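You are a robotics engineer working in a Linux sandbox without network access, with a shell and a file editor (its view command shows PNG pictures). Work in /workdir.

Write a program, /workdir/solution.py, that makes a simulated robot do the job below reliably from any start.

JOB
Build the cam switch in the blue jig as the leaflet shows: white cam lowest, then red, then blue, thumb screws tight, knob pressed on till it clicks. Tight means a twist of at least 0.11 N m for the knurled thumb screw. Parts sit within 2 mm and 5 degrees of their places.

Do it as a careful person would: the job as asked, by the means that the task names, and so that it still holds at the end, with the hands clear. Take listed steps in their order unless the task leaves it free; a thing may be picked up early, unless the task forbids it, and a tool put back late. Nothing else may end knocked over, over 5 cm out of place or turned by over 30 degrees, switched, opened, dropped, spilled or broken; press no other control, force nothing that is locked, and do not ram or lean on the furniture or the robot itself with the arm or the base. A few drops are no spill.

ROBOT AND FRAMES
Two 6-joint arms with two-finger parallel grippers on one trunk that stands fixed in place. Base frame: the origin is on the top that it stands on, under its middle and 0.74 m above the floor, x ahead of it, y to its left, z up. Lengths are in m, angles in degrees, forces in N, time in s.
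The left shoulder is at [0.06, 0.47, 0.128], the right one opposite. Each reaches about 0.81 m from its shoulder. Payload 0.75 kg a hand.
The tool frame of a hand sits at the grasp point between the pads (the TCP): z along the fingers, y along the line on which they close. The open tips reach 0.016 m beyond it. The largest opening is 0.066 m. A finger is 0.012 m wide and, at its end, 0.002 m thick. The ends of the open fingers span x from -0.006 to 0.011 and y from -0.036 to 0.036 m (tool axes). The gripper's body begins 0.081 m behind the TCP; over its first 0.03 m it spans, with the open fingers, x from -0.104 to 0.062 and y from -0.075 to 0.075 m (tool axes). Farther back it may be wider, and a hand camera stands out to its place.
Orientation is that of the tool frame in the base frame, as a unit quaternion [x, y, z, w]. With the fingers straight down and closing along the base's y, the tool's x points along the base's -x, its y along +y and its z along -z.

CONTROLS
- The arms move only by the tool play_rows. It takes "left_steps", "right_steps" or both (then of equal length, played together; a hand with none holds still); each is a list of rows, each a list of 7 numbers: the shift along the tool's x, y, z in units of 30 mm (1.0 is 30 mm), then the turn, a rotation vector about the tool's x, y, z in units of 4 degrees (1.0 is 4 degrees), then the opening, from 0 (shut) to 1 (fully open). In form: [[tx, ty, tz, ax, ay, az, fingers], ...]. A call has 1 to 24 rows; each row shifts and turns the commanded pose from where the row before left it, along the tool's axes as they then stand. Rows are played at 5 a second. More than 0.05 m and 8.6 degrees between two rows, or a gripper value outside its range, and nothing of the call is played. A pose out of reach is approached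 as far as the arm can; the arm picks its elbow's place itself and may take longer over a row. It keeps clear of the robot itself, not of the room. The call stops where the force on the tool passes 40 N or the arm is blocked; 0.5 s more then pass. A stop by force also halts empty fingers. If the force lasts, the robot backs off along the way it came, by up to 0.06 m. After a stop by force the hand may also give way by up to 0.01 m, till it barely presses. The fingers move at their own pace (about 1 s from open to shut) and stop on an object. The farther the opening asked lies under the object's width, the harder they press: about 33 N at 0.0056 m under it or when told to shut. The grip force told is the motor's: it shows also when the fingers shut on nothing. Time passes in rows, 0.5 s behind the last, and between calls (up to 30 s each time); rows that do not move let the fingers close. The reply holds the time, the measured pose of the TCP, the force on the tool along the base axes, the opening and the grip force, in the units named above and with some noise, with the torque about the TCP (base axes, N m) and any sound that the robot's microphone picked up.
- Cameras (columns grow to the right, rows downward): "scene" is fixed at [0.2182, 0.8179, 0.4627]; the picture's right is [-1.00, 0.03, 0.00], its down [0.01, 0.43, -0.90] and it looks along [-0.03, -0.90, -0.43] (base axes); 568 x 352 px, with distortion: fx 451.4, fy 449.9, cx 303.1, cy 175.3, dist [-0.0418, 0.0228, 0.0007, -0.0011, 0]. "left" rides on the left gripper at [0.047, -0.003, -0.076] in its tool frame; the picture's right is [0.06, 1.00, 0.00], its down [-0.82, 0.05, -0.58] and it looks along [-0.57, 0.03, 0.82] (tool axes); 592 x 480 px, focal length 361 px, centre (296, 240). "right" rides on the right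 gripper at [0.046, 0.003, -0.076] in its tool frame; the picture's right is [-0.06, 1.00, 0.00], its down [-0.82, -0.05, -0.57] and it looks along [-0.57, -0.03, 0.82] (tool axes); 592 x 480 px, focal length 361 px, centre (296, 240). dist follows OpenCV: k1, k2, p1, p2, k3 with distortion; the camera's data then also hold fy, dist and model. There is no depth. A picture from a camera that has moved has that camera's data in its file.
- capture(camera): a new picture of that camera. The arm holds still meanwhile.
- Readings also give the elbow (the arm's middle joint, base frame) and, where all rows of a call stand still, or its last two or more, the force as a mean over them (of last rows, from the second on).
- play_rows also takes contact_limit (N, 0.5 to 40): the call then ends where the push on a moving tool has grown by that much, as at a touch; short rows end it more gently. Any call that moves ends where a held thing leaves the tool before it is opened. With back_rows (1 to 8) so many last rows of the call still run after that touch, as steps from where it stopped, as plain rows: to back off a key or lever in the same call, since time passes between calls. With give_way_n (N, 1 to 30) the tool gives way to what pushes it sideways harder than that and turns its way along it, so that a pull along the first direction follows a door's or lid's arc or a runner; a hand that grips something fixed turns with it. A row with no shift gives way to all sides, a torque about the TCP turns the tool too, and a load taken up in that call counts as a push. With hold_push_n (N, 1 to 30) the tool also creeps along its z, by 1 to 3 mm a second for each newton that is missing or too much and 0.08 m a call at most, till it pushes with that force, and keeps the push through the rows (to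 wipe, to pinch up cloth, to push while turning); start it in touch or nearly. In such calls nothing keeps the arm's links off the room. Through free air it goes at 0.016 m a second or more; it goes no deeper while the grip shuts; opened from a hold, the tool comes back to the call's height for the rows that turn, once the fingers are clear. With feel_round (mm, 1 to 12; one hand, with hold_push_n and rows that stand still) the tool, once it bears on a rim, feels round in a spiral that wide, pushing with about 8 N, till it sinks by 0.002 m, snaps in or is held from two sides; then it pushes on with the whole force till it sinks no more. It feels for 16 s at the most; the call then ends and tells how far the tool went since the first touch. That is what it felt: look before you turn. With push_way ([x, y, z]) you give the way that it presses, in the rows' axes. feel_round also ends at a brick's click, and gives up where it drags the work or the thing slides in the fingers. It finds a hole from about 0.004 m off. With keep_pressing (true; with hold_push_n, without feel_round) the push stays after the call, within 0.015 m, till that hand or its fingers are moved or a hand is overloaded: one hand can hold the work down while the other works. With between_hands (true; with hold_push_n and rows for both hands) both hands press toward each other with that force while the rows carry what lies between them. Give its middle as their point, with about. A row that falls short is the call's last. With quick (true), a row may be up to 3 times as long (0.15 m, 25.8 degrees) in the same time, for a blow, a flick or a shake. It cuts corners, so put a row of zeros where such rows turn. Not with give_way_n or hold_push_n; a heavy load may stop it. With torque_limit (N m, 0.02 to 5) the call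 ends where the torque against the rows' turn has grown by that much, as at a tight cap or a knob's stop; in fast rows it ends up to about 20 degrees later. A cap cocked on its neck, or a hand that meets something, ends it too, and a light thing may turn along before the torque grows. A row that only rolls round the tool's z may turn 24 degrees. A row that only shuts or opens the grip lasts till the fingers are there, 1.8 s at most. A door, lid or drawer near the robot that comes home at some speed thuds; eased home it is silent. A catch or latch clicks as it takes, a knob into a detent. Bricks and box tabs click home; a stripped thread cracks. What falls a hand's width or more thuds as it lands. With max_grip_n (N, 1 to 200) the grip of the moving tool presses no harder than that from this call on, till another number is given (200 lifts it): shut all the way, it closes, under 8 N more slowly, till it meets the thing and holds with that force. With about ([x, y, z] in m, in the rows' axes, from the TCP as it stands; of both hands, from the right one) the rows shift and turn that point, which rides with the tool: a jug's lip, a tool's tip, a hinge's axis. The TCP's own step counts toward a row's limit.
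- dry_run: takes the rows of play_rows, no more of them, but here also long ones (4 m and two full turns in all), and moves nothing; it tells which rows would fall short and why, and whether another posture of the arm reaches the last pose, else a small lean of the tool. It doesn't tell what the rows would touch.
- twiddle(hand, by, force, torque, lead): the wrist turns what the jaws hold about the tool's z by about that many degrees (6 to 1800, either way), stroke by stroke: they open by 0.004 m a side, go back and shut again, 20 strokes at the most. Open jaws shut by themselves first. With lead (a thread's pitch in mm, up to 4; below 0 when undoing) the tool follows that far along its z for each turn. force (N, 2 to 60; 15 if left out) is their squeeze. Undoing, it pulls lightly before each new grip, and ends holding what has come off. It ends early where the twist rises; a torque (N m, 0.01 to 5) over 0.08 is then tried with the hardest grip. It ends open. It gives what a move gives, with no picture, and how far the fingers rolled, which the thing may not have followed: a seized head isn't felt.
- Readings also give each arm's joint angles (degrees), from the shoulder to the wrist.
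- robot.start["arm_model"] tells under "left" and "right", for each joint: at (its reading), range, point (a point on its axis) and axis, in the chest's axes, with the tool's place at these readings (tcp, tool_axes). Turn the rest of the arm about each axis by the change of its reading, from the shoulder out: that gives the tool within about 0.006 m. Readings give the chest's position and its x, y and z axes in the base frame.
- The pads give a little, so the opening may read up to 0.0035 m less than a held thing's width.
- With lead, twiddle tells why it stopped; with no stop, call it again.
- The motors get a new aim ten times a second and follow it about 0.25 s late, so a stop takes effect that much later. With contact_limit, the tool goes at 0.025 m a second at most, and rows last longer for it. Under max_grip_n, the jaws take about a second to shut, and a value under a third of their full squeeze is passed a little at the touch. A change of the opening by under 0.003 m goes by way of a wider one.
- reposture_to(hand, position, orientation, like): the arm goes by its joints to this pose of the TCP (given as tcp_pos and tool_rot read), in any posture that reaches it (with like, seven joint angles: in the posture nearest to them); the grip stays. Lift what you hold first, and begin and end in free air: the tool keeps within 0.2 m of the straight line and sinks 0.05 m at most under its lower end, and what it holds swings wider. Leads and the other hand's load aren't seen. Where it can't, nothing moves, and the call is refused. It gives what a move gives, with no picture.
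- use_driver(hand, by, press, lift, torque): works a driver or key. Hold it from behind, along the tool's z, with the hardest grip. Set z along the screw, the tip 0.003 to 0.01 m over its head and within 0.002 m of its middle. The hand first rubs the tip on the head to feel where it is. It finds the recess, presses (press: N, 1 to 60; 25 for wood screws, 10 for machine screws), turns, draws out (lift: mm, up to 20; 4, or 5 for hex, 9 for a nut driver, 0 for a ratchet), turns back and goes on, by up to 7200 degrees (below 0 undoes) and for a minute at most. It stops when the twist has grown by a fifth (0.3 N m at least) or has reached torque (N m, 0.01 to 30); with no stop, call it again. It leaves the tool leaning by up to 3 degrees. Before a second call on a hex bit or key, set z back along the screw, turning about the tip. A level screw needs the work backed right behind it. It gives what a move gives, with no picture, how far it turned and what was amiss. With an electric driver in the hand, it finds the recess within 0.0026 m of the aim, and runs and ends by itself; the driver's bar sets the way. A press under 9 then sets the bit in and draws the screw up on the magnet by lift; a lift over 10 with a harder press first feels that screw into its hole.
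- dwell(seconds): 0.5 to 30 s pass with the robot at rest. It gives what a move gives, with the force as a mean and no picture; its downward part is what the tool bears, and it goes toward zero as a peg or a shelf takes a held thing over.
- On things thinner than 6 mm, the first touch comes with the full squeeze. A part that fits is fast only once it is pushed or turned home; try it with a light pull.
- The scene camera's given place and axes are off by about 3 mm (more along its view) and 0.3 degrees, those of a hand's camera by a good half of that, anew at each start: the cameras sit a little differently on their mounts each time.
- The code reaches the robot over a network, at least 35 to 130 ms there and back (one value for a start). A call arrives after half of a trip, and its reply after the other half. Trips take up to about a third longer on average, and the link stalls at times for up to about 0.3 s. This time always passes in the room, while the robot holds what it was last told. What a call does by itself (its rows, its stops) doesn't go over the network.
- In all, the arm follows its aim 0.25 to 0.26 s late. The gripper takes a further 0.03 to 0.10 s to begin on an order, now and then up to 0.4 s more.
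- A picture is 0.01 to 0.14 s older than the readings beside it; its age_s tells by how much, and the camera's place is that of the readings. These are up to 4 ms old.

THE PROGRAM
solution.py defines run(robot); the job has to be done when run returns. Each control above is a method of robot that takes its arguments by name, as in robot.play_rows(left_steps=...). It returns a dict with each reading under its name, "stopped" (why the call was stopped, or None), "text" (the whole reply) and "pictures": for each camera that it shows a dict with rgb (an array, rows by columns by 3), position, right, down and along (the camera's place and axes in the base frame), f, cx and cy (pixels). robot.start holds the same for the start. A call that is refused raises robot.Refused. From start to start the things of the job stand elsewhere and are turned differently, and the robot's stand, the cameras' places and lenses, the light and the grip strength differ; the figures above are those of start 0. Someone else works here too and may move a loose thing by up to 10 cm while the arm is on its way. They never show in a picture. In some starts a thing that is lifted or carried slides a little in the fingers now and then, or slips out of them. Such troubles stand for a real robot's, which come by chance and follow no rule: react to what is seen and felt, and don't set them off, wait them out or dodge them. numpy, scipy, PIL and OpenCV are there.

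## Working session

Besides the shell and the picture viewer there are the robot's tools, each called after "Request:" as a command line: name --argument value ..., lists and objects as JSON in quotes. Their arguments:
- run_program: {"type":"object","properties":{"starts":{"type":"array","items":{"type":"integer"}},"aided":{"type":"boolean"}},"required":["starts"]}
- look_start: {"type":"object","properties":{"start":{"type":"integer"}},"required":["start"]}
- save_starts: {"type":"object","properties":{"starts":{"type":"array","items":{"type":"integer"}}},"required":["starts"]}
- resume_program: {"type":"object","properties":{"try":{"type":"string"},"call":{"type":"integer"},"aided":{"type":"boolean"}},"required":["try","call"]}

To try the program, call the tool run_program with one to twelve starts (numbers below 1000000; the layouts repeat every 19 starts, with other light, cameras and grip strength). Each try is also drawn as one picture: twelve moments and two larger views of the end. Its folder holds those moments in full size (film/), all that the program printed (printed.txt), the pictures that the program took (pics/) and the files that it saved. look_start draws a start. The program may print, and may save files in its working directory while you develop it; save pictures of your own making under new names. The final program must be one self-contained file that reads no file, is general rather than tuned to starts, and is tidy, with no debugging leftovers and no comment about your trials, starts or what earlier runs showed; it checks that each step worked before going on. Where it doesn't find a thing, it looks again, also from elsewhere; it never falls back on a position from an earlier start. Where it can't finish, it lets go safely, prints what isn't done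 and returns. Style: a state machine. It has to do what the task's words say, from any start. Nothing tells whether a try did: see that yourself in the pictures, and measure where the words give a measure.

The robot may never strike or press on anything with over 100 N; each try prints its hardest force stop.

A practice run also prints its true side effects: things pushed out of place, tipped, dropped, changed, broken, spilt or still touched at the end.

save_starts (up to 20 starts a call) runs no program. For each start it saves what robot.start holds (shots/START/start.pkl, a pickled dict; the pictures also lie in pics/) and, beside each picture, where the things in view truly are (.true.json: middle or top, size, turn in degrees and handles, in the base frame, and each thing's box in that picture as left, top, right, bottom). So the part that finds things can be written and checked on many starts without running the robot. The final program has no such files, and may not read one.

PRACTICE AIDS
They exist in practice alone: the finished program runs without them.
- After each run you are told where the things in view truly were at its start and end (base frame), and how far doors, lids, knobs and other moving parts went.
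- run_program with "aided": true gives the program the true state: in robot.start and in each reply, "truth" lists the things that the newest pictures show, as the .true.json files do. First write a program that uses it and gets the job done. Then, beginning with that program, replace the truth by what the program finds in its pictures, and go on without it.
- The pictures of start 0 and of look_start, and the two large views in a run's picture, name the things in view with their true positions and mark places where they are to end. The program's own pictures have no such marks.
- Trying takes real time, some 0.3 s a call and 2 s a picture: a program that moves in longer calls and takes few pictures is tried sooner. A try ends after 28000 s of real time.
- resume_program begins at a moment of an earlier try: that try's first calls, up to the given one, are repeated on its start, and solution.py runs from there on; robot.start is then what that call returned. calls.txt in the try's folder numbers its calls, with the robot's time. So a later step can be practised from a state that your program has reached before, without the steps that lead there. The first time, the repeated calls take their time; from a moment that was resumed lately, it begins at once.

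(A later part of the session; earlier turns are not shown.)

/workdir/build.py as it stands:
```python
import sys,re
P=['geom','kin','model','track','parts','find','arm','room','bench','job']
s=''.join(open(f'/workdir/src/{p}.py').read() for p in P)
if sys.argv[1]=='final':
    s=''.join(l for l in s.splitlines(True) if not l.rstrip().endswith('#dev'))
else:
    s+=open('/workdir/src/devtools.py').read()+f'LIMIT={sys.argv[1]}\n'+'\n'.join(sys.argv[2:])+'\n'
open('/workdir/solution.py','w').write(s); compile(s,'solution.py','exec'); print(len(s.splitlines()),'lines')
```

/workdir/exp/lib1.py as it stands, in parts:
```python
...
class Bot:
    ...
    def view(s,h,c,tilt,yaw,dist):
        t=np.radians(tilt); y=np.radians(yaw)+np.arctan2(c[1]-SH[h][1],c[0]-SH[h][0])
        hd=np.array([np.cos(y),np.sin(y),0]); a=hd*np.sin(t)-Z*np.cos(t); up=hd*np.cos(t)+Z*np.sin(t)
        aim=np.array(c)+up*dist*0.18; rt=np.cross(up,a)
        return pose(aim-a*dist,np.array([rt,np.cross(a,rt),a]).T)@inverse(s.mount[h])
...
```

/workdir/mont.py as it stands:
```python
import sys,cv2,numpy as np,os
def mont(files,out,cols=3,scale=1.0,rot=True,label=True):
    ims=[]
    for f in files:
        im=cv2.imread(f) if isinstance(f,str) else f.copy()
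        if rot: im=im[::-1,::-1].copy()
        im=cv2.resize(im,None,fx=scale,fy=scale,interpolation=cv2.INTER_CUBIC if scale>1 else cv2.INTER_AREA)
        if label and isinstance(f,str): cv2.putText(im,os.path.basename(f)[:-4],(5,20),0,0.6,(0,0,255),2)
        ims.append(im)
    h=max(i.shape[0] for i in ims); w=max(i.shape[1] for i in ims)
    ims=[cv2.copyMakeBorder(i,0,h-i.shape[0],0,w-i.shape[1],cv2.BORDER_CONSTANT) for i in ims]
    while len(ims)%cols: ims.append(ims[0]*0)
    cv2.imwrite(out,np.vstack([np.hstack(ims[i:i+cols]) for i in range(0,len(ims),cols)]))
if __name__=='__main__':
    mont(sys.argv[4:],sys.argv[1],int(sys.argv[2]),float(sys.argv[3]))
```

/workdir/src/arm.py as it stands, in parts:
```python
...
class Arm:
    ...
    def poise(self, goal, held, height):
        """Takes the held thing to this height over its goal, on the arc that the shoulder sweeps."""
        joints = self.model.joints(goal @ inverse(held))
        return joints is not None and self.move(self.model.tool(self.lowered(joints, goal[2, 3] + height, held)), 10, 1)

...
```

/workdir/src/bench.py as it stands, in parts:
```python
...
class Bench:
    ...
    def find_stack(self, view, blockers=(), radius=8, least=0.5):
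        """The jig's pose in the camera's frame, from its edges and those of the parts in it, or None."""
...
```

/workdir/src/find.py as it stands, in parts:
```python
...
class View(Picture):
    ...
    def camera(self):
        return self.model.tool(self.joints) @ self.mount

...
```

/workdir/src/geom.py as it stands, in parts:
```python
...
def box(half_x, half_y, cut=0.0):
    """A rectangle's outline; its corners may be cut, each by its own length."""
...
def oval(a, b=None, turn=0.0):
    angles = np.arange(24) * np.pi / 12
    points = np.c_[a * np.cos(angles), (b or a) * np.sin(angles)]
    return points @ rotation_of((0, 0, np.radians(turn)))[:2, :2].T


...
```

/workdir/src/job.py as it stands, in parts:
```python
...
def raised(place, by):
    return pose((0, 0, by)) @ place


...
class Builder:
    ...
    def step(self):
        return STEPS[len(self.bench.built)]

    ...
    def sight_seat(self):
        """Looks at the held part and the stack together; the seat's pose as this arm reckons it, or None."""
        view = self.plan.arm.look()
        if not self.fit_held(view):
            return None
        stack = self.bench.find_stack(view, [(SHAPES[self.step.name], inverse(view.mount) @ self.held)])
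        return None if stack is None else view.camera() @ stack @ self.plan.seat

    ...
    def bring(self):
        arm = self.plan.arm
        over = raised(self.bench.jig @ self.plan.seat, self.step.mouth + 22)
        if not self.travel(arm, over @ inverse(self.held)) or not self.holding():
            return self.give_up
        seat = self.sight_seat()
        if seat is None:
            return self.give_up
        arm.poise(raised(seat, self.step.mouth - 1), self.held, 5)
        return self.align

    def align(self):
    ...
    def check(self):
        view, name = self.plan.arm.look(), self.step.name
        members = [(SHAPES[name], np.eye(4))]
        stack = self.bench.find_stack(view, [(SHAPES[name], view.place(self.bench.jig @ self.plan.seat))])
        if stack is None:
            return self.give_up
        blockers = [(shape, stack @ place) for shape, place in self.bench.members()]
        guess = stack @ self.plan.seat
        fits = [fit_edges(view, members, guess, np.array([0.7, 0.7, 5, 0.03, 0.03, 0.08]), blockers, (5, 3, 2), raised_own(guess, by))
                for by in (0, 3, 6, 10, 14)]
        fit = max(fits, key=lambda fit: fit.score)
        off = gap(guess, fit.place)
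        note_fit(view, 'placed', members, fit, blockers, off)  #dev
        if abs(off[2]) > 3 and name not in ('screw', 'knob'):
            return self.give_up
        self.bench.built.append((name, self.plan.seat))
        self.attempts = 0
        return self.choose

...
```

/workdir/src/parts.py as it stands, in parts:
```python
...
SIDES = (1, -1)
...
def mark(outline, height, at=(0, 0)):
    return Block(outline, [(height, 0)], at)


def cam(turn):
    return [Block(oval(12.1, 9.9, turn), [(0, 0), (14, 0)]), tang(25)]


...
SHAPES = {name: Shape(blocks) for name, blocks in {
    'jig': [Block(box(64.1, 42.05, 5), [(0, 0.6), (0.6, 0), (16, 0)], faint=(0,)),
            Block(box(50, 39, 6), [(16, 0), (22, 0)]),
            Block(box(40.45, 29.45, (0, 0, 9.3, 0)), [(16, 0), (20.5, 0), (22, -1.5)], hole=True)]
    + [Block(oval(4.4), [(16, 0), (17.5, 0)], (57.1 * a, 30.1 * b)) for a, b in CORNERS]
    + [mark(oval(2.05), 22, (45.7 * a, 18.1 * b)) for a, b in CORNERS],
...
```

```bash
cd /workdir && cat src/parts.py src/find.py src/room.py src/devtools.py an.py
```

```text
# ---------------------------------------------------------------- the parts (mm; z from the underside)

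SIDES = (1, -1)
CORNERS = [(a, b) for a in SIDES for b in SIDES]


def slab(top, bottom=0.0):
    """A square layer of the switch with its two screw holes."""
    body = Block(box(29, 29, 3.1), [(bottom, 0.6), (bottom + 0.6, 0), (top - 0.5, 0), (top, 0.5)], faint=(0,))
    return [body] + [Block(oval(3.15), [(bottom, 0), (top - 1, 0), (top, -1)], (21 * s, 21 * s), hole=True, faint=(0,))
                     for s in SIDES]


def pins(top):
    return [Block(oval(3.75), [(top, 0), (top + 2.9, 0), (top + 5, 1.55)], (21 * s, -21 * s)) for s in SIDES]


def well(radius, top):
    return [Block(oval(radius), [(3, 0), (top - 0.6, 0), (top, -0.6)], hole=True),
            Block(oval(7.85), [(0, 0), (3, 0)], hole=True, faint=(0,))]


def tang(top):
    return Block(box(6, 3.5), [(top - 10.2, 0), (top - 2, 0), (top, 1.2)])


def mark(outline, height, at=(0, 0)):
    return Block(outline, [(height, 0)], at)


def cam(turn):
    return [Block(oval(12.1, 9.9, turn), [(0, 0), (14, 0)]), tang(25)]


def star_outline():
    angles = np.arange(16) * np.pi / 8
    return np.c_[np.cos(angles), np.sin(angles)] * np.tile([13.75, 11.25], 8)[:, None]


SHAPES = {name: Shape(blocks) for name, blocks in {
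    'jig': [Block(box(64.1, 42.05, 5), [(0, 0.6), (0.6, 0), (16, 0)], faint=(0,)),
            Block(box(50, 39, 6), [(16, 0), (22, 0)]),
            Block(box(40.45, 29.45, (0, 0, 9.3, 0)), [(16, 0), (20.5, 0), (22, -1.5)], hole=True)]
    + [Block(oval(4.4), [(16, 0), (17.5, 0)], (57.1 * a, 30.1 * b)) for a, b in CORNERS]
    + [mark(oval(2.05), 22, (45.7 * a, 18.1 * b)) for a, b in CORNERS],
    'foot': [Block(box(40, 29, (1.5, 1.5, 9.1, 1.5)), [(0, 1), (1.2, 0), (6.7, 0)], faint=(0,)),
             Block(box(29, 29, 3.1), [(6.7, 0), (17.5, 0), (18, 0.5)]), mark(oval(10.1), 18), tang(28.3)]
    + slab(18, 6.7)[1:] + pins(18) + [mark(oval(2.75), 8, (34.6 * s, 0)) for s in SIDES],
    'deck': slab(18) + pins(18) + well(12.95, 18)
    + [Block(box(5.3, 12.3), [(3.2, 0), (17.2, 0), (18, -0.8)], (21 * s, 0), hole=True) for s in SIDES],
    'housing': slab(14) + pins(14) + well(15, 14) + [mark(box(0.65, 11), 14, (17.7 * s, 0)) for s in SIDES],
    'plate': slab(9) + [Block(oval(7.5), [(0, 0), (9, 0)], hole=True)]
    + [Block(oval(2.6), [(9, 0), (12.3, 0), (13.8, 1.3)], (14 * s, 0)) for s in SIDES],
    'bridge': [Block(box(5, 12), [(0, 0.5), (0.5, 0), (12.9, 0)], faint=(0,)), mark(box(3.65, 11.5), 13.6)]
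    + [mark(oval(2.1), 14, (0, 8.1 * s)) for s in SIDES],
    'white cam': cam(0),
    'red cam': cam(60),
    'blue cam': cam(120),
    'star wheel': [Block(star_outline(), [(0, 0), (10.1, 0)], core=Block(oval(11.25), [(0, 0), (10.1, 0)])),
                   Block(oval(6.95), [(10.1, 0), (28.4, 0), (29.2, 0.8)]), tang(39.2)],
    'dial ring': [Block(oval(20.5), [(0, 0.6), (0.6, 0), (8.8, 0)], faint=(0,)),
                  Block(oval(7.7), [(0, 0), (8.8, 0)], hole=True)]
    + [mark(box(2.7, 0.6), 8.8, (16.25 * s, 0)) for s in SIDES]
    + [mark(oval(radius), 8.8, (0, 16 * s)) for s in SIDES for radius in (1.8, 2.7)],
    'knob': [Block(oval(12.4), [(0, 0), (11, 0)]), Block(box(6.2, 20, 3.6), [(11.8, 0), (26.2, 0), (27, 0.8)]),
             mark(box(1, 18.6), 27)],
    'holder': [Block(box(40.2, 31, 3), [(0, 0), (2, 0)], faint=(0,)), Block(box(40.1, 17.9, 4), [(2, 0), (45, 0)])]
    + [mark(oval(3.5), 45, (24 * s, 0)) for s in SIDES] + [mark(oval(3.75), 2.5, (0, 24.5 * s)) for s in SIDES],
    'screw': [Block(oval(2.3), [(0, 0), (86, 0)]), Block(oval(7.8), [(86, 0), (102, 0)])],
}.items()}


class Fingers:
    """The outline of both fingers in the tool's frame, as the hand's camera sees it."""
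    OUTLINE = np.array([(-22.9, 5.85, -42.1), (-1.74, 0, 16.4), (7.97, 0.55, 17.9), (13.54, 15.1, -11.8)])

    def __init__(self, opening):
        self.lines = np.array([(self.OUTLINE + (0, opening / 2, 0)) * (1, s, 1) for s in SIDES])
        pieces = [(a, b, int(np.linalg.norm(b - a))) for line in self.lines for a, b in zip(line, line[1:])]
        self.points = np.vstack([np.linspace(a, b, 2 * n + 1)[1::2] for a, b, n in pieces])
        self.tangents = np.vstack([np.tile(unit(b - a), (n, 1)) for a, b, n in pieces])
        self.weights = np.ones(len(self.points))

    def facing(self, eye):
        return np.arange(len(self.points))

    def mask(self, picture, place):
        """Marks the pixels that the fingers cover."""
        covered = np.zeros(picture.free.shape, np.uint8)
        for (root, heel, tip, back), side in zip(self.lines, SIDES):
            root, knee = root + (root - heel) * 0.15, back + (back - tip) * 0.68
            corners = [root, heel, tip, knee, knee + (0, 90 * side, 0), root + (0, 130 * side, 0)]
            cv2.fillPoly(covered, [np.round(picture.project(carry(place, corners))).astype(np.int32)], 1)
        picture.free = cv2.dilate(covered, np.ones((7, 7), np.uint8)) == 0

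# ---------------------------------------------------------------- finding things on the table

Kind = namedtuple('Kind', 'count colour radius height period')
KINDS = {
    'jig': Kind(1, 'blue', 45, 16, 360),
    'holder': Kind(1, 'dark', 32, 25, 180),
    'deck': Kind(3, 'grey', 32, 14, 180),
    'plate': Kind(1, 'grey', 32, 8, 180),
    'foot': Kind(1, 'dark', 34, 14, 360),
    'housing': Kind(1, 'dark', 32, 12, 180),
    'dial ring': Kind(1, 'yellow', 21, 7, 180),
    'knob': Kind(1, 'red', 17, 16, 180),
    'star wheel': Kind(1, 'brass', 14, 8, 180),
    'red cam': Kind(1, 'red', 13, 11, 180),
    'blue cam': Kind(1, 'blue', 13, 11, 180),
    'white cam': Kind(1, 'pale', 13, 11, 180),
    'bridge': Kind(6, 'coppered', 11, 9, 180),
}
LARGE = [name for name, kind in KINDS.items() if kind.radius > 30]
LOOSE = np.array([9, 9, 9, 0.06, 0.06, 0.1])
LYING = np.array([6, 6, 2, 0.012, 0.012, 0.15])


class View(Picture):
    """A hand camera's picture, with the arm's state when it was taken."""

    def __init__(self, data, model, joints, mount, opening):
        super().__init__(data)
        self.model, self.joints, self.mount = model, joints, mount
        Fingers(opening).mask(self, inverse(mount))
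        self.colours = self.sort_colours()

    def camera(self):
        return self.model.tool(self.joints) @ self.mount

    def place(self, in_world):
        return inverse(self.camera()) @ in_world

    def sort_colours(self):
        """Masks of the parts' colours, measured against the table's green."""
        level = np.log(cv2.GaussianBlur(self.tone, (0, 0), 0.8) + 5)
        tint = np.dstack([level[..., 0] - level[..., 1], level[..., 2] - level[..., 1], level[..., 1]])
        green = self.free & (np.hypot(tint[..., 0] + 0.18, tint[..., 1] + 0.12) < 0.11)
        table = np.median(tint[green], 0) if green.sum() > 3000 else (-0.17, -0.12, 4.9)
        red, blue, light = np.moveaxis(tint - table, 2, 0)
        solid = np.hypot(red, blue) > 0.1
        neutral = solid & (np.hypot(red - 0.17, blue - 0.13) < 0.14)
        colours = {'table': ~solid, 'red': (red > 0.6) & (blue > -0.15), 'blue': (blue > 0.27) & (red < 0.1),
                   'yellow': (blue < -0.5) & (red < 0.5), 'brass': (blue < -0.15) & (red < 0.45),
                   'grey': neutral & (light > -0.3), 'pale': neutral & (light > -0.9), 'dark': neutral & (light < -0.1),
                   'copper': (red > 0.3) & (blue < 0.05)}
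        colours['coppered'] = solid & ~colours['blue'] & (red < 0.95) & (colours['copper'] | (np.abs(light) > 0.3))
        return colours

    def silhouette(self, shape, place, grown=0):
        covered = np.zeros(self.free.shape, np.uint8)
        points = carry(place, shape.points)
        if points[:, 2].min() > 5:
            hull = cv2.convexHull(np.round(self.project(points)).astype(np.int32))
            cv2.fillConvexPoly(covered, hull, 1)
            if grown:
                cv2.polylines(covered, [hull], True, 1, 2 * grown)
        return covered > 0


def seeds_of(view, kind, taken):
    """Places on the table where a patch of a part's colour and size stands out."""
    camera, cell = view.camera(), 2.0
    corner = camera[:2, 3] + 110 * unit(camera[:2, 2]) - 300
    grid = np.stack(np.meshgrid(np.arange(300), np.arange(300)), -1) * cell + corner
    seen = carry(inverse(camera), np.dstack([grid, np.full((300, 300), kind.height)]))
    pixels = view.project(seen)
    valid = (view.shows(pixels) & (seen[..., 2] > 20)).astype(np.float32)
    patch = view.sample((view.colours[kind.colour] & ~taken).astype(np.float32), pixels) * valid
    inner, outer = (cv2.GaussianBlur(patch, (0, 0), k * kind.radius / cell) for k in (0.55, 1.1))
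    table = view.sample(view.colours['table'].astype(np.float32), pixels) * valid
    green, shown = (cv2.GaussianBlur(layer, (0, 0), 1.4 * kind.radius / cell) for layer in (table, valid))
    contrast = (inner - outer) * (seen[..., 2] < 420) * (green > 0.4 * shown)
    peaks = (contrast > 0.1) & (contrast == cv2.dilate(contrast, np.ones((kind.radius,) * 2)))
    return grid[peaks][np.argsort(-contrast[peaks])]


def best_fit(view, name, guesses, radius, spread, blockers=()):
    """Fits a part from the most promising of some guessed poses."""
    members = [(SHAPES[name], np.eye(4))]
    depth = max(guesses[0][2, 3], 50)
    tries = sorted((slide(view, members, guess, int(radius * view.focal / depth) + 2, blockers) + (guess,)
                    for guess in guesses), key=lambda tried: -tried[0])
    fits = [fit_edges(view, members, guess, spread, blockers, (6, 3, 2), start) for _, start, guess in tries[:3]]
    return max(fits, key=lambda fit: fit.score)


def merit(view, name, fit, taken):
    """How surely a fit is that part: by its edges, its colour, the table round it and how much of it shows."""
    shape, kind = SHAPES[name], KINDS[name]
    facing = shape.facing(inverse(fit.place)[:3, 3])
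    inside = view.silhouette(shape, fit.place) & view.free
    around = view.silhouette(shape, fit.place, 7) & ~view.silhouette(shape, fit.place, 2) & view.free & ~taken
    if fit.score < 0.6 or fit.count < 0.65 * shape.weights[facing].sum() or inside.sum() < 60 or around.sum() < 30:
        return 0.0
    table = view.colours['table']
    if (view.colours[kind.colour] & ~taken)[inside].mean() < 0.3 or table[inside].mean() > 0.5 or table[around].mean() < 0.45:
        return 0.0
    return (fit.score - 0.5) * fit.count


def search(view, names, spread, taken, blockers=()):
    """Every part of these names in a view, as (name, fit, merit); marks the pixels that they take."""
    found = []
    for name in names:
        kind = KINDS[name]
        for seed in seeds_of(view, kind, taken)[:kind.count + 5]:
            turns = np.radians(np.arange(0, kind.period, 10 if kind.radius > 20 else 15))
            fit = best_fit(view, name, [view.place(upright((*seed, 0), turn)) for turn in turns],
                           0.4 * kind.radius, spread, blockers)
            found.append((merit(view, name, fit, taken), name, fit))
    kept = []
    for score, name, fit in sorted(found, key=lambda entry: -entry[0]):
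        body = view.silhouette(SHAPES[name], fit.place)
        if score and taken[body].mean() < 0.4:
            taken |= body
            kept.append((name, fit, score))
    return kept

# ---------------------------------------------------------------- room for the hand

Grip = namedtuple('Grip', 'heading width tips cost')
TANG = [Grip(0, 7, 16.5, 0), Grip(90, 12, 16.5, 6)]
GRIPS = {
    'foot': [Grip(0, 58, 9, 0), Grip(90, 58, 9.5, 4)],
    'deck': [Grip(0, 58, 6, 0), Grip(90, 58, 6, 4)],
    'housing': [Grip(0, 58, 4, 0), Grip(90, 58, 4, 4)],
    'plate': [Grip(0, 58, 2.5, 0), Grip(90, 58, 2.5, 4)],
    'bridge': [Grip(0, 24, 7, 0), Grip(90, 10, 7, 4)],
    'white cam': TANG, 'red cam': TANG, 'blue cam': TANG,
    'star wheel': [Grip(0, 7, 31, 0), Grip(90, 12, 31, 6)],
    'dial ring': [Grip(0, 41, 2.5, 0), Grip(45, 41, 2.5, 0), Grip(90, 41, 2.5, 2)],
    'knob': [Grip(90, 12.4, 14.5, 0), Grip(0, 40, 14.5, 8)],
    'screw': [Grip(heading, 15.6, 91, 0) for heading in range(0, 180, 30)],
}
ROUND = ('white cam', 'red cam', 'blue cam', 'star wheel', 'dial ring', 'screw')
PAD_MIDDLE = 3.0


def hand_points(opening):
    """Points on the outside of the fingers, the gripper's body and its cameras, in the tool's frame."""
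    points, levels = [], (-60, -35, TIP)
    for z in np.linspace(TIP, -60, 20):
        x0, x1, y0, y1 = (np.interp(z, levels, ends) for ends in ((-30, -20, -3), (28, 20, 9), (4, 4, 0), (22, 21, 2)))
        points += [(x, s * (opening / 2 + y), z) for x in np.linspace(x0, x1, 4) for y in (y0, y1) for s in SIDES]
    for x0, x1, half, z in ((-33, 30, 75, -80), (35, 62, 10, -72), (-104, -55, 25, -88), (-104, -55, 25, -135)):
        points += [(x, y, z) for x in np.arange(x0, x1 + 1, 7) for y in np.linspace(-half, half, half // 4 + 1)]
    return np.array(points)


def hold_for(name, grip, flip, tilt):
    """The tool's pose in a part's frame: pads centred on it, leaning about the line they close on."""
    pads = hanging((0, 0, grip.tips + 4), np.radians(grip.heading + flip))
    return nudged(pads, [0, 0, 0, 0, np.radians(tilt), 0]) @ pose((0 if name == 'screw' else -PAD_MIDDLE, 0, 4 - TIP))


class Obstacle:
    """An upright box, with rounded corners, from the table up."""

    def __init__(self, place, half, top, corner=0.0):
        self.back, self.half, self.top, self.corner = inverse(levelled(place)), np.array(half), top, corner

    def beside(self, points):
        out = np.abs(carry(self.back, points)[:, :2]) - self.half + self.corner
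        return np.linalg.norm(np.maximum(out, 0), axis=1) + np.minimum(out.max(1), 0) - self.corner

    def distance(self, points):
        side, over = self.beside(points), points[:, 2] - self.top
        return float((np.hypot(np.maximum(side, 0), np.maximum(over, 0)) + np.minimum(np.maximum(side, over), 0)).min())

    def rise(self, points, margin):
        """How far the points must be raised to pass over it."""
        return float(np.max(self.top + margin - points[self.beside(points) < margin, 2], initial=-1e3))


def obstacles_of(name, place):
    shape = SHAPES[name]
    if name == 'holder':
        return [Obstacle(place, shape.high[:2], 2.5, 3), Obstacle(place, (40.1, 17.9), 45, 4)]
    if name == 'screw':
        return [Obstacle(place @ pose((0, 0, 94)), (8, 8), place[2, 3] + 102, 8)]
    if name in ROUND:
        radius = shape.high[:2].max()
        return [Obstacle(place, (radius, radius), place[2, 3] + shape.high[2], radius)]
    return [Obstacle(place, shape.high[:2], place[2, 3] + shape.high[2], 5 if name == 'jig' else 2)]


class Ground:
    """Where the pictures showed bare table; whatever covers the rest, such as the leaflet, is given room."""
    CELL, CORNER = 5.0, np.array([-350.0, -700.0])

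    def __init__(self):
        self.grid = np.stack(np.meshgrid(np.arange(200), np.arange(280)), -1) * self.CELL + self.CORNER
        self.green, self.covered = np.zeros((2, 280, 200), bool)
        self.depth = np.zeros((280, 200), np.float32)

    def add(self, view, taken):
        seen = carry(inverse(view.camera()), np.dstack([self.grid, np.zeros((280, 200))]))
        pixels = view.project(seen)
        shown = view.shows(pixels) & (seen[..., 2] > 20)
        table, known = (view.sample(mask.astype(np.uint8), pixels) > 0 for mask in (view.colours['table'], taken))
        self.green |= shown & table
        self.covered |= shown & ~table & ~known
        strange = cv2.morphologyEx((self.covered & ~self.green).astype(np.uint8), cv2.MORPH_OPEN, np.ones((7, 7)))
        self.depth = cv2.distanceTransform(cv2.dilate(strange, np.ones((5, 5))), cv2.DIST_L2, 3) * self.CELL

    def intrusion(self, points):
        """How far points reach over covered table, allowing for a stand that leans back."""
        cells = np.clip(np.round((points[:, :2] - self.CORNER) / self.CELL).astype(int), 0, (199, 279))
        return max(0.0, float((self.depth[cells[:, 1], cells[:, 0]] - 0.25 * points[:, 2]).max()))


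MAST = [Obstacle(np.eye(4), (52, 52), 110, 52), Obstacle(pose((-15, 0, 0)), (30, 30), 400, 30)]


def clearance(points, obstacles):
    return min(obstacle.distance(points) for obstacle in obstacles)


def route(arm, goal, points, obstacles):
    """Joint angles that take the hand round the mast and over the obstacles to a pose, or None."""
    start, first, last = arm.tool(), arm.joints(), arm.model.joints(goal)
    if last is None:
        return None
    way = (goal - start)[:3, 3]
    count = int(max(np.linalg.norm(way) / 25, abs(last[5] - first[5]) / 0.13)) + 1
    shares = np.linspace(0, 1, count + 1)
    turns = [arm.model.tool(first + (last - first) * share)[:3, :3] for share in shares]
    across = unit(np.cross(way, Z))
    across *= 1 if across @ (start[:3, 3] + 60 * X) > 0 else -1
    wanted = min([28] + [clearance(carry(end, points), MAST) - 3 for end in (start, goal)])
    for bulge in range(0, 241, 20):
        poses = [pose(start[:3, 3] + way * share + across * bulge * np.sin(np.pi * share), turn)
                 for share, turn in zip(shares, turns)]
        if min(clearance(carry(place, points), MAST) for place in poses) >= wanted:
            break
    heights = np.array([place[2, 3] + max(obstacle.rise(carry(place, points), 16) for obstacle in obstacles[len(MAST):])
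                        for place in poses])
    heights = np.maximum(heights, min(start[2, 3], goal[2, 3]))
    heights[[0, -1]] = np.maximum(heights[[0, -1]], (start[2, 3], goal[2, 3]))
    apart = np.abs(shares[:, None] - shares) * np.linalg.norm(way[:2])
    heights = (heights - 0.8 * np.maximum(apart - 30, 0)).max(1)
    for place, height in zip(poses, heights):
        place[2, 3] = height
    corner = poses[:1] * 2 * int(heights[0] > start[2, 3] + 8)
    path = [arm.model.joints(place) for place in corner + poses[1:] + poses[-1:] * int(heights[-1] > goal[2, 3] + 8)]
    return [joints for joints in path if joints is not None] + [last]

import pickle, time, traceback, sys
NOTES=[]; VIEWS=[]; STATE=['',0]; CALLS=[]
def note(*a): NOTES.append((STATE[0],STATE[1],len(CALLS),*a))
def note_view(arm,view):
    view.number=len(CALLS); note('view',arm.hand,view.joints,view.mount,arm.opening(),arm.model.errors.copy(),view.focal)
def note_fit(view,what,members,fit,blockers,extra):
    nm={id(s):n for n,s in SHAPES.items()}
    note('fit',what,view.number,[(nm.get(id(s)),p) for s,p in members],fit.place,fit.score,fit.count,[(nm.get(id(s)),p) for s,p in blockers],extra)
def note_state(b,state):
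    STATE[:]=state.__name__,len(b.bench.built); note('state',b.link.reading['time'],time.process_time())
    if state.__name__ in ('choose','give_up','finish'):
        note('map',b.bench.jig,[(t.name,t.pose,dict(t.votes)) for t in b.bench.things],list(b.bench.built),[(a.model.errors.copy(),a.lags.copy(),a.mount) for a in b.arms],b.bench.ground.depth.astype(np.float16) if not b.bench.built else None)
def note_plan(b):
    p=b.plan; note('plan',p.cost,p.arm.hand,p.thing.name,p.thing.pose,p.hold,p.width,p.opening,p.seat)
class Recorder:
    def __init__(s,robot): s.robot=robot; s.start=robot.start; s.Refused=robot.Refused
    def __getattr__(s,name):
        def call(**k):
            CALLS.append([name,k,None]); r=getattr(s.robot,name)(**k); CALLS[-1][2]={a:b for a,b in r.items() if a not in ('pictures','truth') and (a!='text' or name not in ('play_rows','capture'))}; return r
        return call
_run=run
def run(robot):
    try: _run(Recorder(robot))
    except Exception: print(traceback.format_exc()[-900:]); note('error',traceback.format_exc())
    pickle.dump((NOTES,CALLS),open('notes.pkl','wb')); print(STATE)
"""an.py RUN [steps a-b] [-v]: timeline.   show(): overlays"""
import pickle,sys,glob,json,os
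for f_ in ('geom','kin','model','track','parts','find','arm','room','bench','job'): exec(open(f'/workdir/src/{f_}.py').read())
s_=open('/workdir/pmodels.py').read(); exec(s_[s_.index('def loadpic'):])
from mont import mont
np.set_printoptions(linewidth=220,suppress=True,precision=1)
I=np.eye(4)
def note(*a): pass
def note_fit(*a): pass
def dq(s): return np.r_[s[:3],np.degrees(s[3:])]
def load(run): return pickle.load(open(f'/workdir/runs/{run}/notes.pkl','rb'))
def pic_file(run,N,number):
    fs=sorted((f for f in glob.glob(f'/workdir/runs/{run}/pics/*.png') if not os.path.basename(f).startswith('000')),key=lambda f:int(os.path.basename(f).split('_')[0]))
    return fs[[n[2] for n in N if n[3]=='view'].index(number)]
def view_of(run,N,number):
    e=[n for n in N if n[3]=='view' and n[2]==number][0]; hand,q,M,op,err,f=e[4:10]
    m=ArmModel(1 if hand=='left' else -1); m.errors=err; fn=pic_file(run,N,number)
    d=json.load(open(fn[:-4]+'.json')); d['rgb']=cv2.imread(fn)[...,::-1]; v=View(d,m,q,M,op); v.number=number; return v
def render(run,N,number,out=480,full=False,only=None,w=None):
    v=view_of(run,N,number); F=[n for n in N if n[3]=='fit' and n[5]==number and (only is None or n[4] in only)]; px=[]; c=np.array([296,240.]); ww=592
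    for n in F:
        p,t,_=visible_edges(v,[(SHAPES[a],b) for a,b in n[6]],n[7],[(SHAPES[a],b) for a,b in n[10]]); px.append(v.project(carry(n[7],p)))
        if n[4] in ('held','placed','screw') and len(p) and not full: c=(px[-1].min(0)+px[-1].max(0))/2; ww=w or max(220,(px[-1].max(0)-px[-1].min(0)).max()+60)
    s=-out/ww; M=np.array([[s,0,out/2-s*c[0]],[0,s,out/2-s*c[1]]])
    im=cv2.warpAffine(v.rgb[...,::-1],M,(out,out),flags=cv2.INTER_CUBIC); im=(255*(im/255.)**0.7).astype(np.uint8)
    for n,p in zip(F,px):
        col={'held':(255,0,255),'placed':(255,0,255),'stack':(0,255,255)}.get(n[4],(0,128,255))
        for q in (p*s+M[:,2])[::1 if ww<400 else 2]: cv2.circle(im,(int(q[0]*16),int(q[1]*16)),10,col,-1,cv2.LINE_AA,4)
    cv2.putText(im,f'{run[4:]} #{number} '+' '.join(f'{n[4][:5]} {n[8]:.2f}' for n in F[:3]),(4,16),0,.5,(0,0,255),1,cv2.LINE_AA)
    return im
def timeline(run,lo=0,hi=99,verbose=False):
    N,C=load(run); line=''
    for n in N:
        st,k,c,w=n[:4]; a=n[4:]
        if not lo<=k<=hi: continue
        if w=='state': print(line); line=f'[{k} {st} t{a[0]:.0f} c{c}]'
        elif w=='fit':
            if a[0] in ('held','stack','placed','screw'): line+=f' #{a[1]}{a[0]} {a[4]:.2f}/{a[5]:.0f}'+(f'{dq(a[7])}' if a[0]!='stack' or verbose else '')
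        elif w=='plan': line+=f' cost {a[0]:.1f} {a[1]} {a[2]} at {a[3][:2,3].round()} tilt {np.degrees(np.arccos(-a[4][2,2])):.0f} w{a[5]} o{a[6]}'
        elif w=='settle':
            line+=f' s{a[1]}{dq(a[2]) if verbose else round(float(np.linalg.norm(a[2][:2])),1)}' if verbose else f' s{np.linalg.norm(a[2][:2]):.1f}'
        elif w=='align': line+=f' AL{dq(a[0])}'
        elif w=='sink': line+=f' sink{a[1]:.1f}>{a[2][2]:.1f}F{a[3][2]:.0f}'
        elif w=='grip': line+=f' grip {a[0]:.1f} {a[1]} {dq(a[2])}'
        elif w=='keyed': line+=f' key{np.round(np.array(a[1])*100)}'
        elif w in ('view','lag','step','map'): pass
        elif w=='mount': line+=f' mount {a[1]:.2f}{dq(a[2])[:3]}'
        else: line+=f' {w} '+' '.join(f'{x:.1f}' if isinstance(x,float) else str(x) for x in a)
    print(line)
if __name__=='__main__':
    r=(sys.argv[2] if len(sys.argv)>2 else '0-99').split('-'); timeline(sys.argv[1],int(r[0]),int(r[-1]),'-v' in sys.argv)
```

```bash
cd /workdir && python - <<'E'
import re
s=open('src/job.py').read()
s=s.replace("""        seat = self.sight_seat()
        if seat is None:
            return self.give_up
        arm.poise(raised(seat, self.step.mouth - 1), self.held, 5)
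        return self.align
""","""        seat = self.sight_seat()
        if seat is None:
            return self.give_up
        arm.poise(raised(seat, self.step.mouth - 1), self.held, 5)
        return self.align
""")
s=s.replace("""        return None if stack is None else view.camera() @ stack @ self.plan.seat""","""        return (self.bench.jig if stack is None else view.camera() @ stack) @ self.plan.seat""")
s=s.replace("""        members = [(SHAPES[name], np.eye(4))]
        stack = self.bench.find_stack(view, [(SHAPES[name], view""","""        members = [(SHAPES['contacts' if name == 'bridge' else name], np.eye(4))]
        stack = self.bench.find_stack(view, [(SHAPES[name], view""")
s=s.replace("""        if abs(off[2]) > 3 and name not in ('screw', 'knob'):""","""        if abs(off[2]) > 3 and name not in ('screw', 'knob', 'bridge'):""")
open('src/job.py','w').write(s)
s=open('src/parts.py').read()
s=s.replace("""    'white cam': cam(0),""","""    'contacts': [mark(box(3.65, 11.5), 13.6)] + [mark(oval(2.1), 14, (0, 8.1 * s)) for s in SIDES],
    'white cam': cam(0),""")
open('src/parts.py','w').write(s)
E
python build.py 99
```

```text
1491 lines
```

Request:
run_program --starts '[0,3,9,12,14,18]'

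```text
start 0: the program ran to its end; ended at 453 s after 292 calls; force stops 0; side effects: none; picture: runs/014_start0/film.png
truly, at the start (base frame, m): switch foot middle [0.183, -0.086, 0.014], turned 89.0 degrees; contact deck middle [0.175, -0.185, 0.012], turned 73.0 degrees; white cam middle [0.254, 0.0, 0.013], turned 81.0 degrees; contact bridge middle [0.204, -0.018, 0.007], turned 70.0 degrees; contact bridge middle [0.262, 0.074, 0.007], turned 55.0 degrees; contact deck middle [0.087, -0.296, 0.012], turned 94.0 degrees; red cam middle [0.303, 0.023, 0.013], turned 92.0 degrees; contact bridge middle [0.199, 0.116, 0.007], turned 118.0 degrees; contact bridge middle [0.186, 0.174, 0.007], turned 83.0 degrees; contact deck middle [0.001, -0.157, 0.012], turned 82.0 degrees; blue cam middle [0.313, 0.126, 0.013], turned -177.0 degrees; contact bridge middle [0.142, 0.166, 0.007], turned 109.0 degrees; contact bridge middle [0.153, 0.248, 0.007], turned 54.0 degrees; detent housing middle [0.296, -0.182, 0.01], turned 75.0 degrees; star wheel middle [0.295, 0.268, 0.02], turned 87.0 degrees; front plate middle [-0.022, -0.256, 0.007], turned 86.0 degrees
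truly, at the end (base frame, m): switch foot middle [0.11, -0.02, 0.03], turned 90.0 degrees; contact deck middle [0.109, -0.019, 0.064], turned 90.0 degrees; contact bridge middle [0.204, -0.018, 0.007], turned 70.0 degrees; contact bridge middle [0.262, 0.074, 0.007], turned 55.0 degrees; contact deck middle [0.11, -0.019, 0.046], turned 90.0 degrees; red cam middle [0.109, -0.019, 0.068], turned 91.0 degrees; contact bridge middle [0.109, 0.002, 0.062], turned 90.0 degrees; contact deck middle [0.109, -0.019, 0.082], turned 90.0 degrees; blue cam middle [0.313, 0.126, 0.013], turned -177.0 degrees; contact bridge middle [0.109, -0.04, 0.062], turned 90.0 degrees; detent housing middle [0.296, -0.182, 0.01], turned 75.0 degrees; star wheel middle [0.295, 0.268, 0.02], turned 87.0 degrees; front plate middle [-0.022, -0.256, 0.007], turned 86.0 degrees; dial ring middle [0.167, 0.304, 0.005], turned 95.0 degrees; knurled thumb screw middle [0.049, 0.121, 0.054], turned 90.0 degrees; knurled thumb screw middle [0.049, 0.169, 0.054], turned 90.0 degrees
Not done: deck, bridge, bridge, blue cam, housing, star wheel, plate, screw, screw, dial ring, knob
['give_up', 9]

start 3: the program ran to its end; ended at 358 s after 247 calls; force stops 0; side effects: cs deck is still touched; picture: runs/014_start3/film.png
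truly, at the start (base frame, m): switch foot middle [0.048, 0.156, 0.014], turned -68.0 degrees; contact deck middle [0.15, 0.199, 0.012], turned -97.0 degrees; white cam middle [-0.008, -0.083, 0.013], turned -102.0 degrees; contact bridge middle [0.259, -0.071, 0.007], turned -121.0 degrees; contact deck middle [0.128, 0.306, 0.012], turned -66.0 degrees; red cam middle [0.121, -0.033, 0.013], turned -97.0 degrees; contact bridge middle [0.169, -0.084, 0.007], turned -119.0 degrees; contact deck middle [0.251, 0.122, 0.012], turned -50.0 degrees; blue cam middle [-0.018, -0.13, 0.013], turned -36.0 degrees; detent housing middle [0.036, 0.286, 0.01], turned -73.0 degrees; star wheel middle [0.05, -0.28, 0.02], turned -54.0 degrees; front plate middle [0.237, 0.262, 0.007], turned -96.0 degrees; dial ring middle [0.207, -0.31, 0.005], turned -79.0 degrees; knurled thumb screw middle [0.251, -0.121, 0.054], turned -90.0 degrees; knurled thumb screw middle [0.251, -0.169, 0.054], turned -90.0 degrees; bar knob middle [0.308, -0.278, 0.014], turned -57.0 degrees
truly, at the end (base frame, m): switch foot middle [0.19, 0.02, 0.03], turned -90.0 degrees; contact deck middle [0.15, 0.199, 0.012], turned -97.0 degrees; white cam middle [0.19, 0.02, 0.05], turned -90.0 degrees; contact bridge middle [0.259, -0.071, 0.007], turned -121.0 degrees; contact deck middle [0.19, 0.02, 0.046], turned -90.0 degrees; red cam middle [0.121, -0.033, 0.013], turned -97.0 degrees; contact bridge middle [0.169, -0.084, 0.007], turned -119.0 degrees; contact deck middle [0.19, 0.02, 0.071], turned -90.0 degrees; blue cam middle [-0.018, -0.13, 0.013], turned -36.0 degrees; contact bridge middle [0.19, 0.042, 0.054], turned -90.0 degrees; detent housing middle [0.036, 0.286, 0.01], turned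 -73.0 degrees; star wheel middle [0.05, -0.28, 0.02], turned -54.0 degrees; front plate middle [0.237, 0.262, 0.007], turned -96.0 degrees; dial ring middle [0.207, -0.31, 0.005], turned -79.0 degrees; knurled thumb screw middle [0.251, -0.121, 0.054], turned -90.0 degrees; knurled thumb screw middle [0.251, -0.169, 0.054], turned -90.0 degrees
Not done: deck, bridge, bridge, red cam, deck, bridge, bridge, blue cam, housing, star wheel, plate, screw, screw, dial ring, knob
['give_up', 5]

start 9: the program ran to its end; ended at 547 s after 331 calls; force stops 0; side effects: none; picture: runs/014_start9/film.png
truly, at the start (base frame, m): switch foot middle [0.209, -0.023, 0.014], turned 108.0 degrees; contact deck middle [0.259, -0.117, 0.012], turned 86.0 degrees; white cam middle [0.291, 0.072, 0.013], turned 94.0 degrees; contact bridge middle [0.236, 0.079, 0.007], turned 61.0 degrees; contact deck middle [0.156, -0.328, 0.012], turned 82.0 degrees; red cam middle [0.198, 0.226, 0.013], turned 39.0 degrees; contact bridge middle [0.224, 0.173, 0.007], turned 74.0 degrees; contact bridge middle [0.266, 0.113, 0.007], turned 86.0 degrees; contact deck middle [0.129, -0.139, 0.012], turned 60.0 degrees; blue cam middle [0.28, 0.15, 0.013], turned 148.0 degrees; contact bridge middle [0.159, 0.128, 0.007], turned 68.0 degrees; contact bridge middle [0.123, 0.167, 0.007], turned 107.0 degrees; detent housing middle [0.259, -0.251, 0.01], turned 89.0 degrees; star wheel middle [0.248, 0.277, 0.02], turned 79.0 degrees; front plate middle [0.005, -0.273, 0.007], turned 95.0 degrees; dial ring middle [0.155, 0.304, 0.005], turned 128.0 degrees
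truly, at the end (base frame, m): switch foot middle [0.11, -0.02, 0.03], turned 90.0 degrees; contact deck middle [0.109, -0.02, 0.082], turned 90.0 degrees; contact bridge middle [0.026, 0.068, 0.007], turned 117.0 degrees; contact deck middle [0.109, -0.02, 0.046], turned 90.0 degrees; contact deck middle [0.109, -0.02, 0.064], turned 90.0 degrees; blue cam middle [0.28, 0.15, 0.013], turned 148.0 degrees; detent housing middle [0.231, -0.196, 0.01], turned 95.0 degrees; star wheel middle [0.248, 0.277, 0.02], turned 79.0 degrees; front plate middle [0.005, -0.273, 0.007], turned 95.0 degrees; dial ring middle [0.155, 0.304, 0.005], turned 128.0 degrees; knurled thumb screw middle [0.052, 0.121, 0.054], turned 127.0 degrees; knurled thumb screw middle [0.049, 0.169, 0.054], turned 90.0 degrees; bar knob middle [0.081, 0.24, 0.014], turned 91.0 degrees; leaflet middle [-0.194, -0.096, 0.133], turned 98.0 degrees
Not done: bridge, blue cam, housing, star wheel, plate, screw, screw, dial ring, knob
['give_up', 11]

start 12: the program ran to its end; ended at 218 s after 109 calls; force stops 0; side effects: none; picture: runs/014_start12/film.png
truly, at the start (base frame, m): switch foot middle [0.001, 0.162, 0.014], turned -79.0 degrees; contact deck middle [0.145, 0.166, 0.012], turned -96.0 degrees; white cam middle [0.012, -0.105, 0.013], turned -63.0 degrees; contact bridge middle [0.128, -0.008, 0.007], turned -115.0 degrees; contact bridge middle [0.255, -0.017, 0.007], turned -87.0 degrees; contact deck middle [0.175, 0.3, 0.012], turned -51.0 degrees; red cam middle [0.131, -0.131, 0.013], turned -91.0 degrees; contact bridge middle [0.106, -0.076, 0.007], turned -87.0 degrees; contact bridge middle [0.176, -0.128, 0.007], turned -78.0 degrees; contact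 deck middle [0.271, 0.073, 0.012], turned -72.0 degrees; blue cam middle [0.078, -0.161, 0.013], turned -47.0 degrees; contact bridge middle [0.146, -0.27, 0.007], turned -87.0 degrees; contact bridge middle [0.146, -0.192, 0.007], turned -64.0 degrees; detent housing middle [0.016, 0.272, 0.01], turned -76.0 degrees; star wheel middle [-0.006, -0.282, 0.02], turned -72.0 degrees; front plate middle [0.27, 0.317, 0.007], turned -115.0 degrees
truly, at the end (base frame, m): switch foot middle [0.19, 0.02, 0.03], turned -90.0 degrees; contact deck middle [0.145, 0.166, 0.012], turned -96.0 degrees; white cam middle [0.012, -0.105, 0.013], turned -63.0 degrees; contact bridge middle [0.128, -0.008, 0.007], turned -115.0 degrees; contact bridge middle [0.255, -0.017, 0.007], turned -87.0 degrees; contact deck middle [0.19, 0.021, 0.046], turned -90.0 degrees; red cam middle [0.131, -0.131, 0.013], turned -91.0 degrees; contact bridge middle [0.106, -0.076, 0.007], turned -87.0 degrees; contact bridge middle [0.176, -0.128, 0.007], turned -78.0 degrees; contact deck middle [0.271, 0.073, 0.012], turned -72.0 degrees; blue cam middle [0.078, -0.161, 0.013], turned -47.0 degrees; contact bridge middle [0.146, -0.27, 0.007], turned -87.0 degrees; contact bridge middle [0.19, -0.016, 0.03], turned -84.0 degrees; detent housing middle [0.016, 0.272, 0.01], turned -76.0 degrees; star wheel middle [-0.006, -0.282, 0.02], turned -72.0 degrees; front plate middle [0.27, 0.317, 0.007], turned -115.0 degrees
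Not done: bridge, bridge, white cam, deck, bridge, bridge, red cam, deck, bridge, bridge, blue cam, housing, star wheel, plate, screw, screw, dial ring, knob
['give_up', 2]

start 14: the program ran to its end; ended at 339 s after 225 calls; force stops 0; side effects: cs deck is still touched; picture: runs/014_start14/film.png
truly, at the start (base frame, m): switch foot middle [0.209, -0.057, 0.014], turned 95.0 degrees; contact deck middle [0.158, -0.182, 0.012], turned 59.0 degrees; white cam middle [0.326, 0.026, 0.013], turned 120.0 degrees; contact bridge middle [0.21, 0.101, 0.007], turned 109.0 degrees; contact bridge middle [0.268, 0.018, 0.007], turned 120.0 degrees; contact deck middle [0.117, -0.307, 0.012], turned 95.0 degrees; red cam middle [0.163, 0.052, 0.013], turned 60.0 degrees; contact bridge middle [0.218, 0.032, 0.007], turned 82.0 degrees; contact bridge middle [0.072, 0.07, 0.007], turned 110.0 degrees; contact deck middle [0.04, -0.146, 0.012], turned 124.0 degrees; blue cam middle [0.217, 0.236, 0.013], turned 131.0 degrees; contact bridge middle [0.151, 0.094, 0.007], turned 87.0 degrees; contact bridge middle [0.121, 0.183, 0.007], turned 105.0 degrees; detent housing middle [0.274, -0.161, 0.01], turned 57.0 degrees; star wheel middle [0.162, 0.353, 0.02], turned 83.0 degrees; front plate middle [0.031, -0.286, 0.007], turned 68.0 degrees
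truly, at the end (base frame, m): switch foot middle [0.11, -0.02, 0.03], turned 90.0 degrees; contact deck middle [0.109, -0.019, 0.077], turned 90.0 degrees; white cam middle [0.109, -0.02, 0.05], turned 90.0 degrees; contact bridge middle [0.109, -0.042, 0.054], turned 90.0 degrees; contact bridge middle [0.268, 0.018, 0.007], turned 120.0 degrees; contact deck middle [0.11, -0.02, 0.046], turned 90.0 degrees; red cam middle [0.163, 0.052, 0.013], turned 60.0 degrees; contact bridge middle [0.218, 0.032, 0.007], turned 82.0 degrees; contact bridge middle [0.072, 0.07, 0.007], turned 110.0 degrees; contact deck middle [0.04, -0.146, 0.012], turned 124.0 degrees; blue cam middle [0.217, 0.236, 0.013], turned 131.0 degrees; contact bridge middle [0.109, 0.001, 0.044], turned 90.0 degrees; contact bridge middle [0.121, 0.183, 0.007], turned 105.0 degrees; detent housing middle [0.274, -0.161, 0.01], turned 57.0 degrees; star wheel middle [0.162, 0.353, 0.02], turned 83.0 degrees; front plate middle [0.031, -0.286, 0.007], turned 68.0 degrees
Not done: deck, bridge, bridge, red cam, deck, bridge, bridge, blue cam, housing, star wheel, plate, screw, screw, dial ring, knob
['give_up', 5]

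start 18: the program ran to its end; ended at 662 s after 467 calls; force stops 0; side effects: none; picture: runs/014_start18/film.png
truly, at the start (base frame, m): switch foot middle [0.106, 0.004, 0.014], turned -71.0 degrees; contact deck middle [0.059, 0.114, 0.012], turned -96.0 degrees; white cam middle [-0.007, -0.151, 0.013], turned -82.0 degrees; contact bridge middle [0.015, -0.07, 0.007], turned -75.0 degrees; contact bridge middle [0.12, -0.072, 0.007], turned -119.0 degrees; contact deck middle [0.153, 0.136, 0.012], turned -71.0 degrees; red cam middle [0.092, -0.196, 0.013], turned -134.0 degrees; contact bridge middle [0.142, -0.136, 0.007], turned -110.0 degrees; contact bridge middle [0.209, -0.108, 0.007], turned -65.0 degrees; contact deck middle [0.236, 0.16, 0.012], turned -88.0 degrees; blue cam middle [-0.023, -0.276, 0.013], turned -15.0 degrees; contact bridge middle [0.033, -0.161, 0.007], turned -54.0 degrees; contact bridge middle [0.193, -0.278, 0.007], turned -80.0 degrees; detent housing middle [0.158, 0.248, 0.01], turned -90.0 degrees; star wheel middle [-0.012, -0.332, 0.02], turned -47.0 degrees; front plate middle [0.281, 0.274, 0.007], turned -117.0 degrees
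truly, at the end (base frame, m): switch foot middle [0.19, -0.03, 0.03], turned -90.0 degrees; contact deck middle [0.19, -0.029, 0.082], turned -90.0 degrees; contact deck middle [0.19, -0.03, 0.046], turned -90.0 degrees; contact deck middle [0.19, -0.029, 0.064], turned -90.0 degrees; blue cam middle [0.19, -0.029, 0.086], turned 92.0 degrees; detent housing middle [0.19, -0.029, 0.098], turned -90.0 degrees; star wheel middle [-0.012, -0.332, 0.02], turned -47.0 degrees; front plate middle [0.281, 0.274, 0.007], turned -117.0 degrees; dial ring middle [0.179, -0.352, 0.005], turned -85.0 degrees; knurled thumb screw middle [0.251, -0.171, 0.054], turned -90.0 degrees; knurled thumb screw middle [0.252, -0.219, 0.054], turned -90.0 degrees; bar knob middle [0.244, -0.301, 0.014], turned -46.0 degrees; leaflet middle [0.455, -0.091, 0.133], turned -108.0 degrees
Not done: star wheel, plate, screw, screw, dial ring, knob
['give_up', 14]
```

```bash
cd /workdir && export OMP_NUM_THREADS=1; python an.py 014_start18 13-14; echo; python an.py 014_start0 9-9; echo; python an.py 014_start12 2-2
```

```text
[13 choose t610 c435] cost 6.8 left housing at [157. 244.] tilt 0 w58 o66.0
[13 approach t615 c436]
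[13 grasp t619 c438] s1.1 sink20.5>21.8F4 sink19.1>19.6F4 grip 57.5 23.8 [ 0.2  0.3  0.9  0.1 -0.2  0. ] #444held 0.72/677[ 0.4  0.   0.   0.1 -0.1  0.2]
[13 bring t629 c444] #446held 0.67/676[ 0.1 -0.   0.  -0.1 -0.1 -0. ] #446stack 0.68/677
[13 align t634 c447] #448held 0.68/676[-0.   0.  -0.   0.1  0.  -0. ] #448stack 0.67/573 AL[ 0.4 -0.9  0.  -0.4 -0.1 -0.2] s1.0 s0.9 s0.3 #451held 0.68/676[ 0.  0.  0. -0. -0.  0.] #451stack 0.65/532 AL[-0.  -0.6  0.   0.7  0.1 -0.1]
[13 insert t637 c451] sink95.4>91.4F3 sink92.2>88.6F0 sink88.9>88.4F8 sink85.6>88.5F13 inserted 0.3 0 #456held 0.68/675[ 0.1  0.   0.   0.  -0.5  0. ] #456stack 0.65/525
[13 release t641 c456]
[13 check t648 c460] #461stack 0.69/569 #461placed 0.75/729[-0.1  0.1  1.3  0.3 -0.4 -0.1]
[14 choose t648 c461] cost 11.8 right star wheel at [ -14. -335.] tilt 15 w7 o19
[14 approach t655 c462] stopped None ["row 15 (row 15: the arm would meet the robot's body; short by 0.009 m and 3.0 degrees)"]
[14 choose t658 c463] cost 11.8 right star wheel at [ -14. -335.] tilt 15 w7 o19
[14 approach t658 c463] stopped None ["row 1 (row 1: the arm would meet the robot's body; short by 0.011 m and 4.0 degrees)"]
[14 choose t660 c465] cost 11.8 right star wheel at [ -14. -335.] tilt 15 w7 o19
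[14 approach t660 c465] stopped None ["row 1 (row 1: the arm would meet the robot's body; short by 0.012 m and 4.0 degrees)"]
[14 choose t662 c467]
[14 give_up t662 c467]


[9 choose t411 c267] cost 15.8 right deck at [   3. -161.] tilt 15 w58 o66.0
[9 approach t417 c268]
[9 grasp t422 c270] s0.6 sink24.0>24.5F6 grip 57.3 32.8 [-1.  -0.3 -0.5 -0.1  0.  -0.3] #275held 0.74/758[ 0.3  0.1  0.3  0.3  0.1 -0.4]
[9 bring t433 c275] #277held 0.74/758[-0.   0.   0.   0.1  0.   0. ] #277stack 0.70/416
[9 align t438 c278] #279held 0.76/758[ 0.  0. -0.  0. -0.  0.] #279stack 0.70/343 AL[-0.8 -0.9 -0.   2.1  0.1 -0.1] s1.2 s0.6 s0.4 #282held 0.76/758[-0. -0.  0. -0.  0. -0.] #282stack 0.66/347 AL[ 0.1  0.4  0.   0.2 -0.1 -0. ]
[9 insert t440 c282] sink77.8>77.5F-2 sink74.6>75.9F5 sink71.3>72.9F4 sink68.0>70.5F9 inserted 0.0 0 #287held 0.74/758[ 0. -0. -0.  0. -0. -0.] #287stack 0.70/308
[9 release t445 c287]
[9 check t453 c291] #292stack 0.78/53
[9 give_up t453 c292]


[2 choose t163 c81] cost 6.0 right bridge at [ 154. -276.] tilt 0 w24 o36
[2 approach t172 c82]
[2 choose t177 c84] cost 11.2 right bridge at [ 154. -181.] tilt 0 w24 o36
[2 approach t177 c84]
[2 grasp t188 c86] s0.7 sink23.8>24.4F4 grip 23.1 26.6 [-0.8  1.5 -0.6  0.  -0.1  0.4] #91held 0.87/91[ 0.2 -0.1  0.4  0.2 -1.7 -0. ]
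[2 bring t199 c91] #93held 0.74/91[ 0.5  0.  -1.3 -0.1  0.8  0.4] #93stack 0.31/1301
[2 align t204 c94] #95held 0.68/91[-0.8  0.1  0.9 -0.   1.7  0.1] #95stack 0.32/1189 AL[-0.4  0.2  0.   2.  -0.1 -0. ] s0.5 s0.7 s1.4 s0.8 s0.4 #100held 0.76/91[ 0.2  0.1 -0.4  0.2  0.4  0. ] #100stack 0.32/1159 AL[-0.2 -0.1 -0.   0.4 -0.   0.3]
[2 insert t208 c100] sink49.0>43.0F-2 sink45.2>42.6F4 sink41.4>39.8F4 inserted 2.6 6.7 #104held 0.68/91[-0.1  0.1  0.3  0.2 -0.2 -0.2] #104stack 0.30/1125
[2 release t211 c104]
[2 check t218 c108] #109stack 0.36/1832
[2 give_up t218 c109]
```

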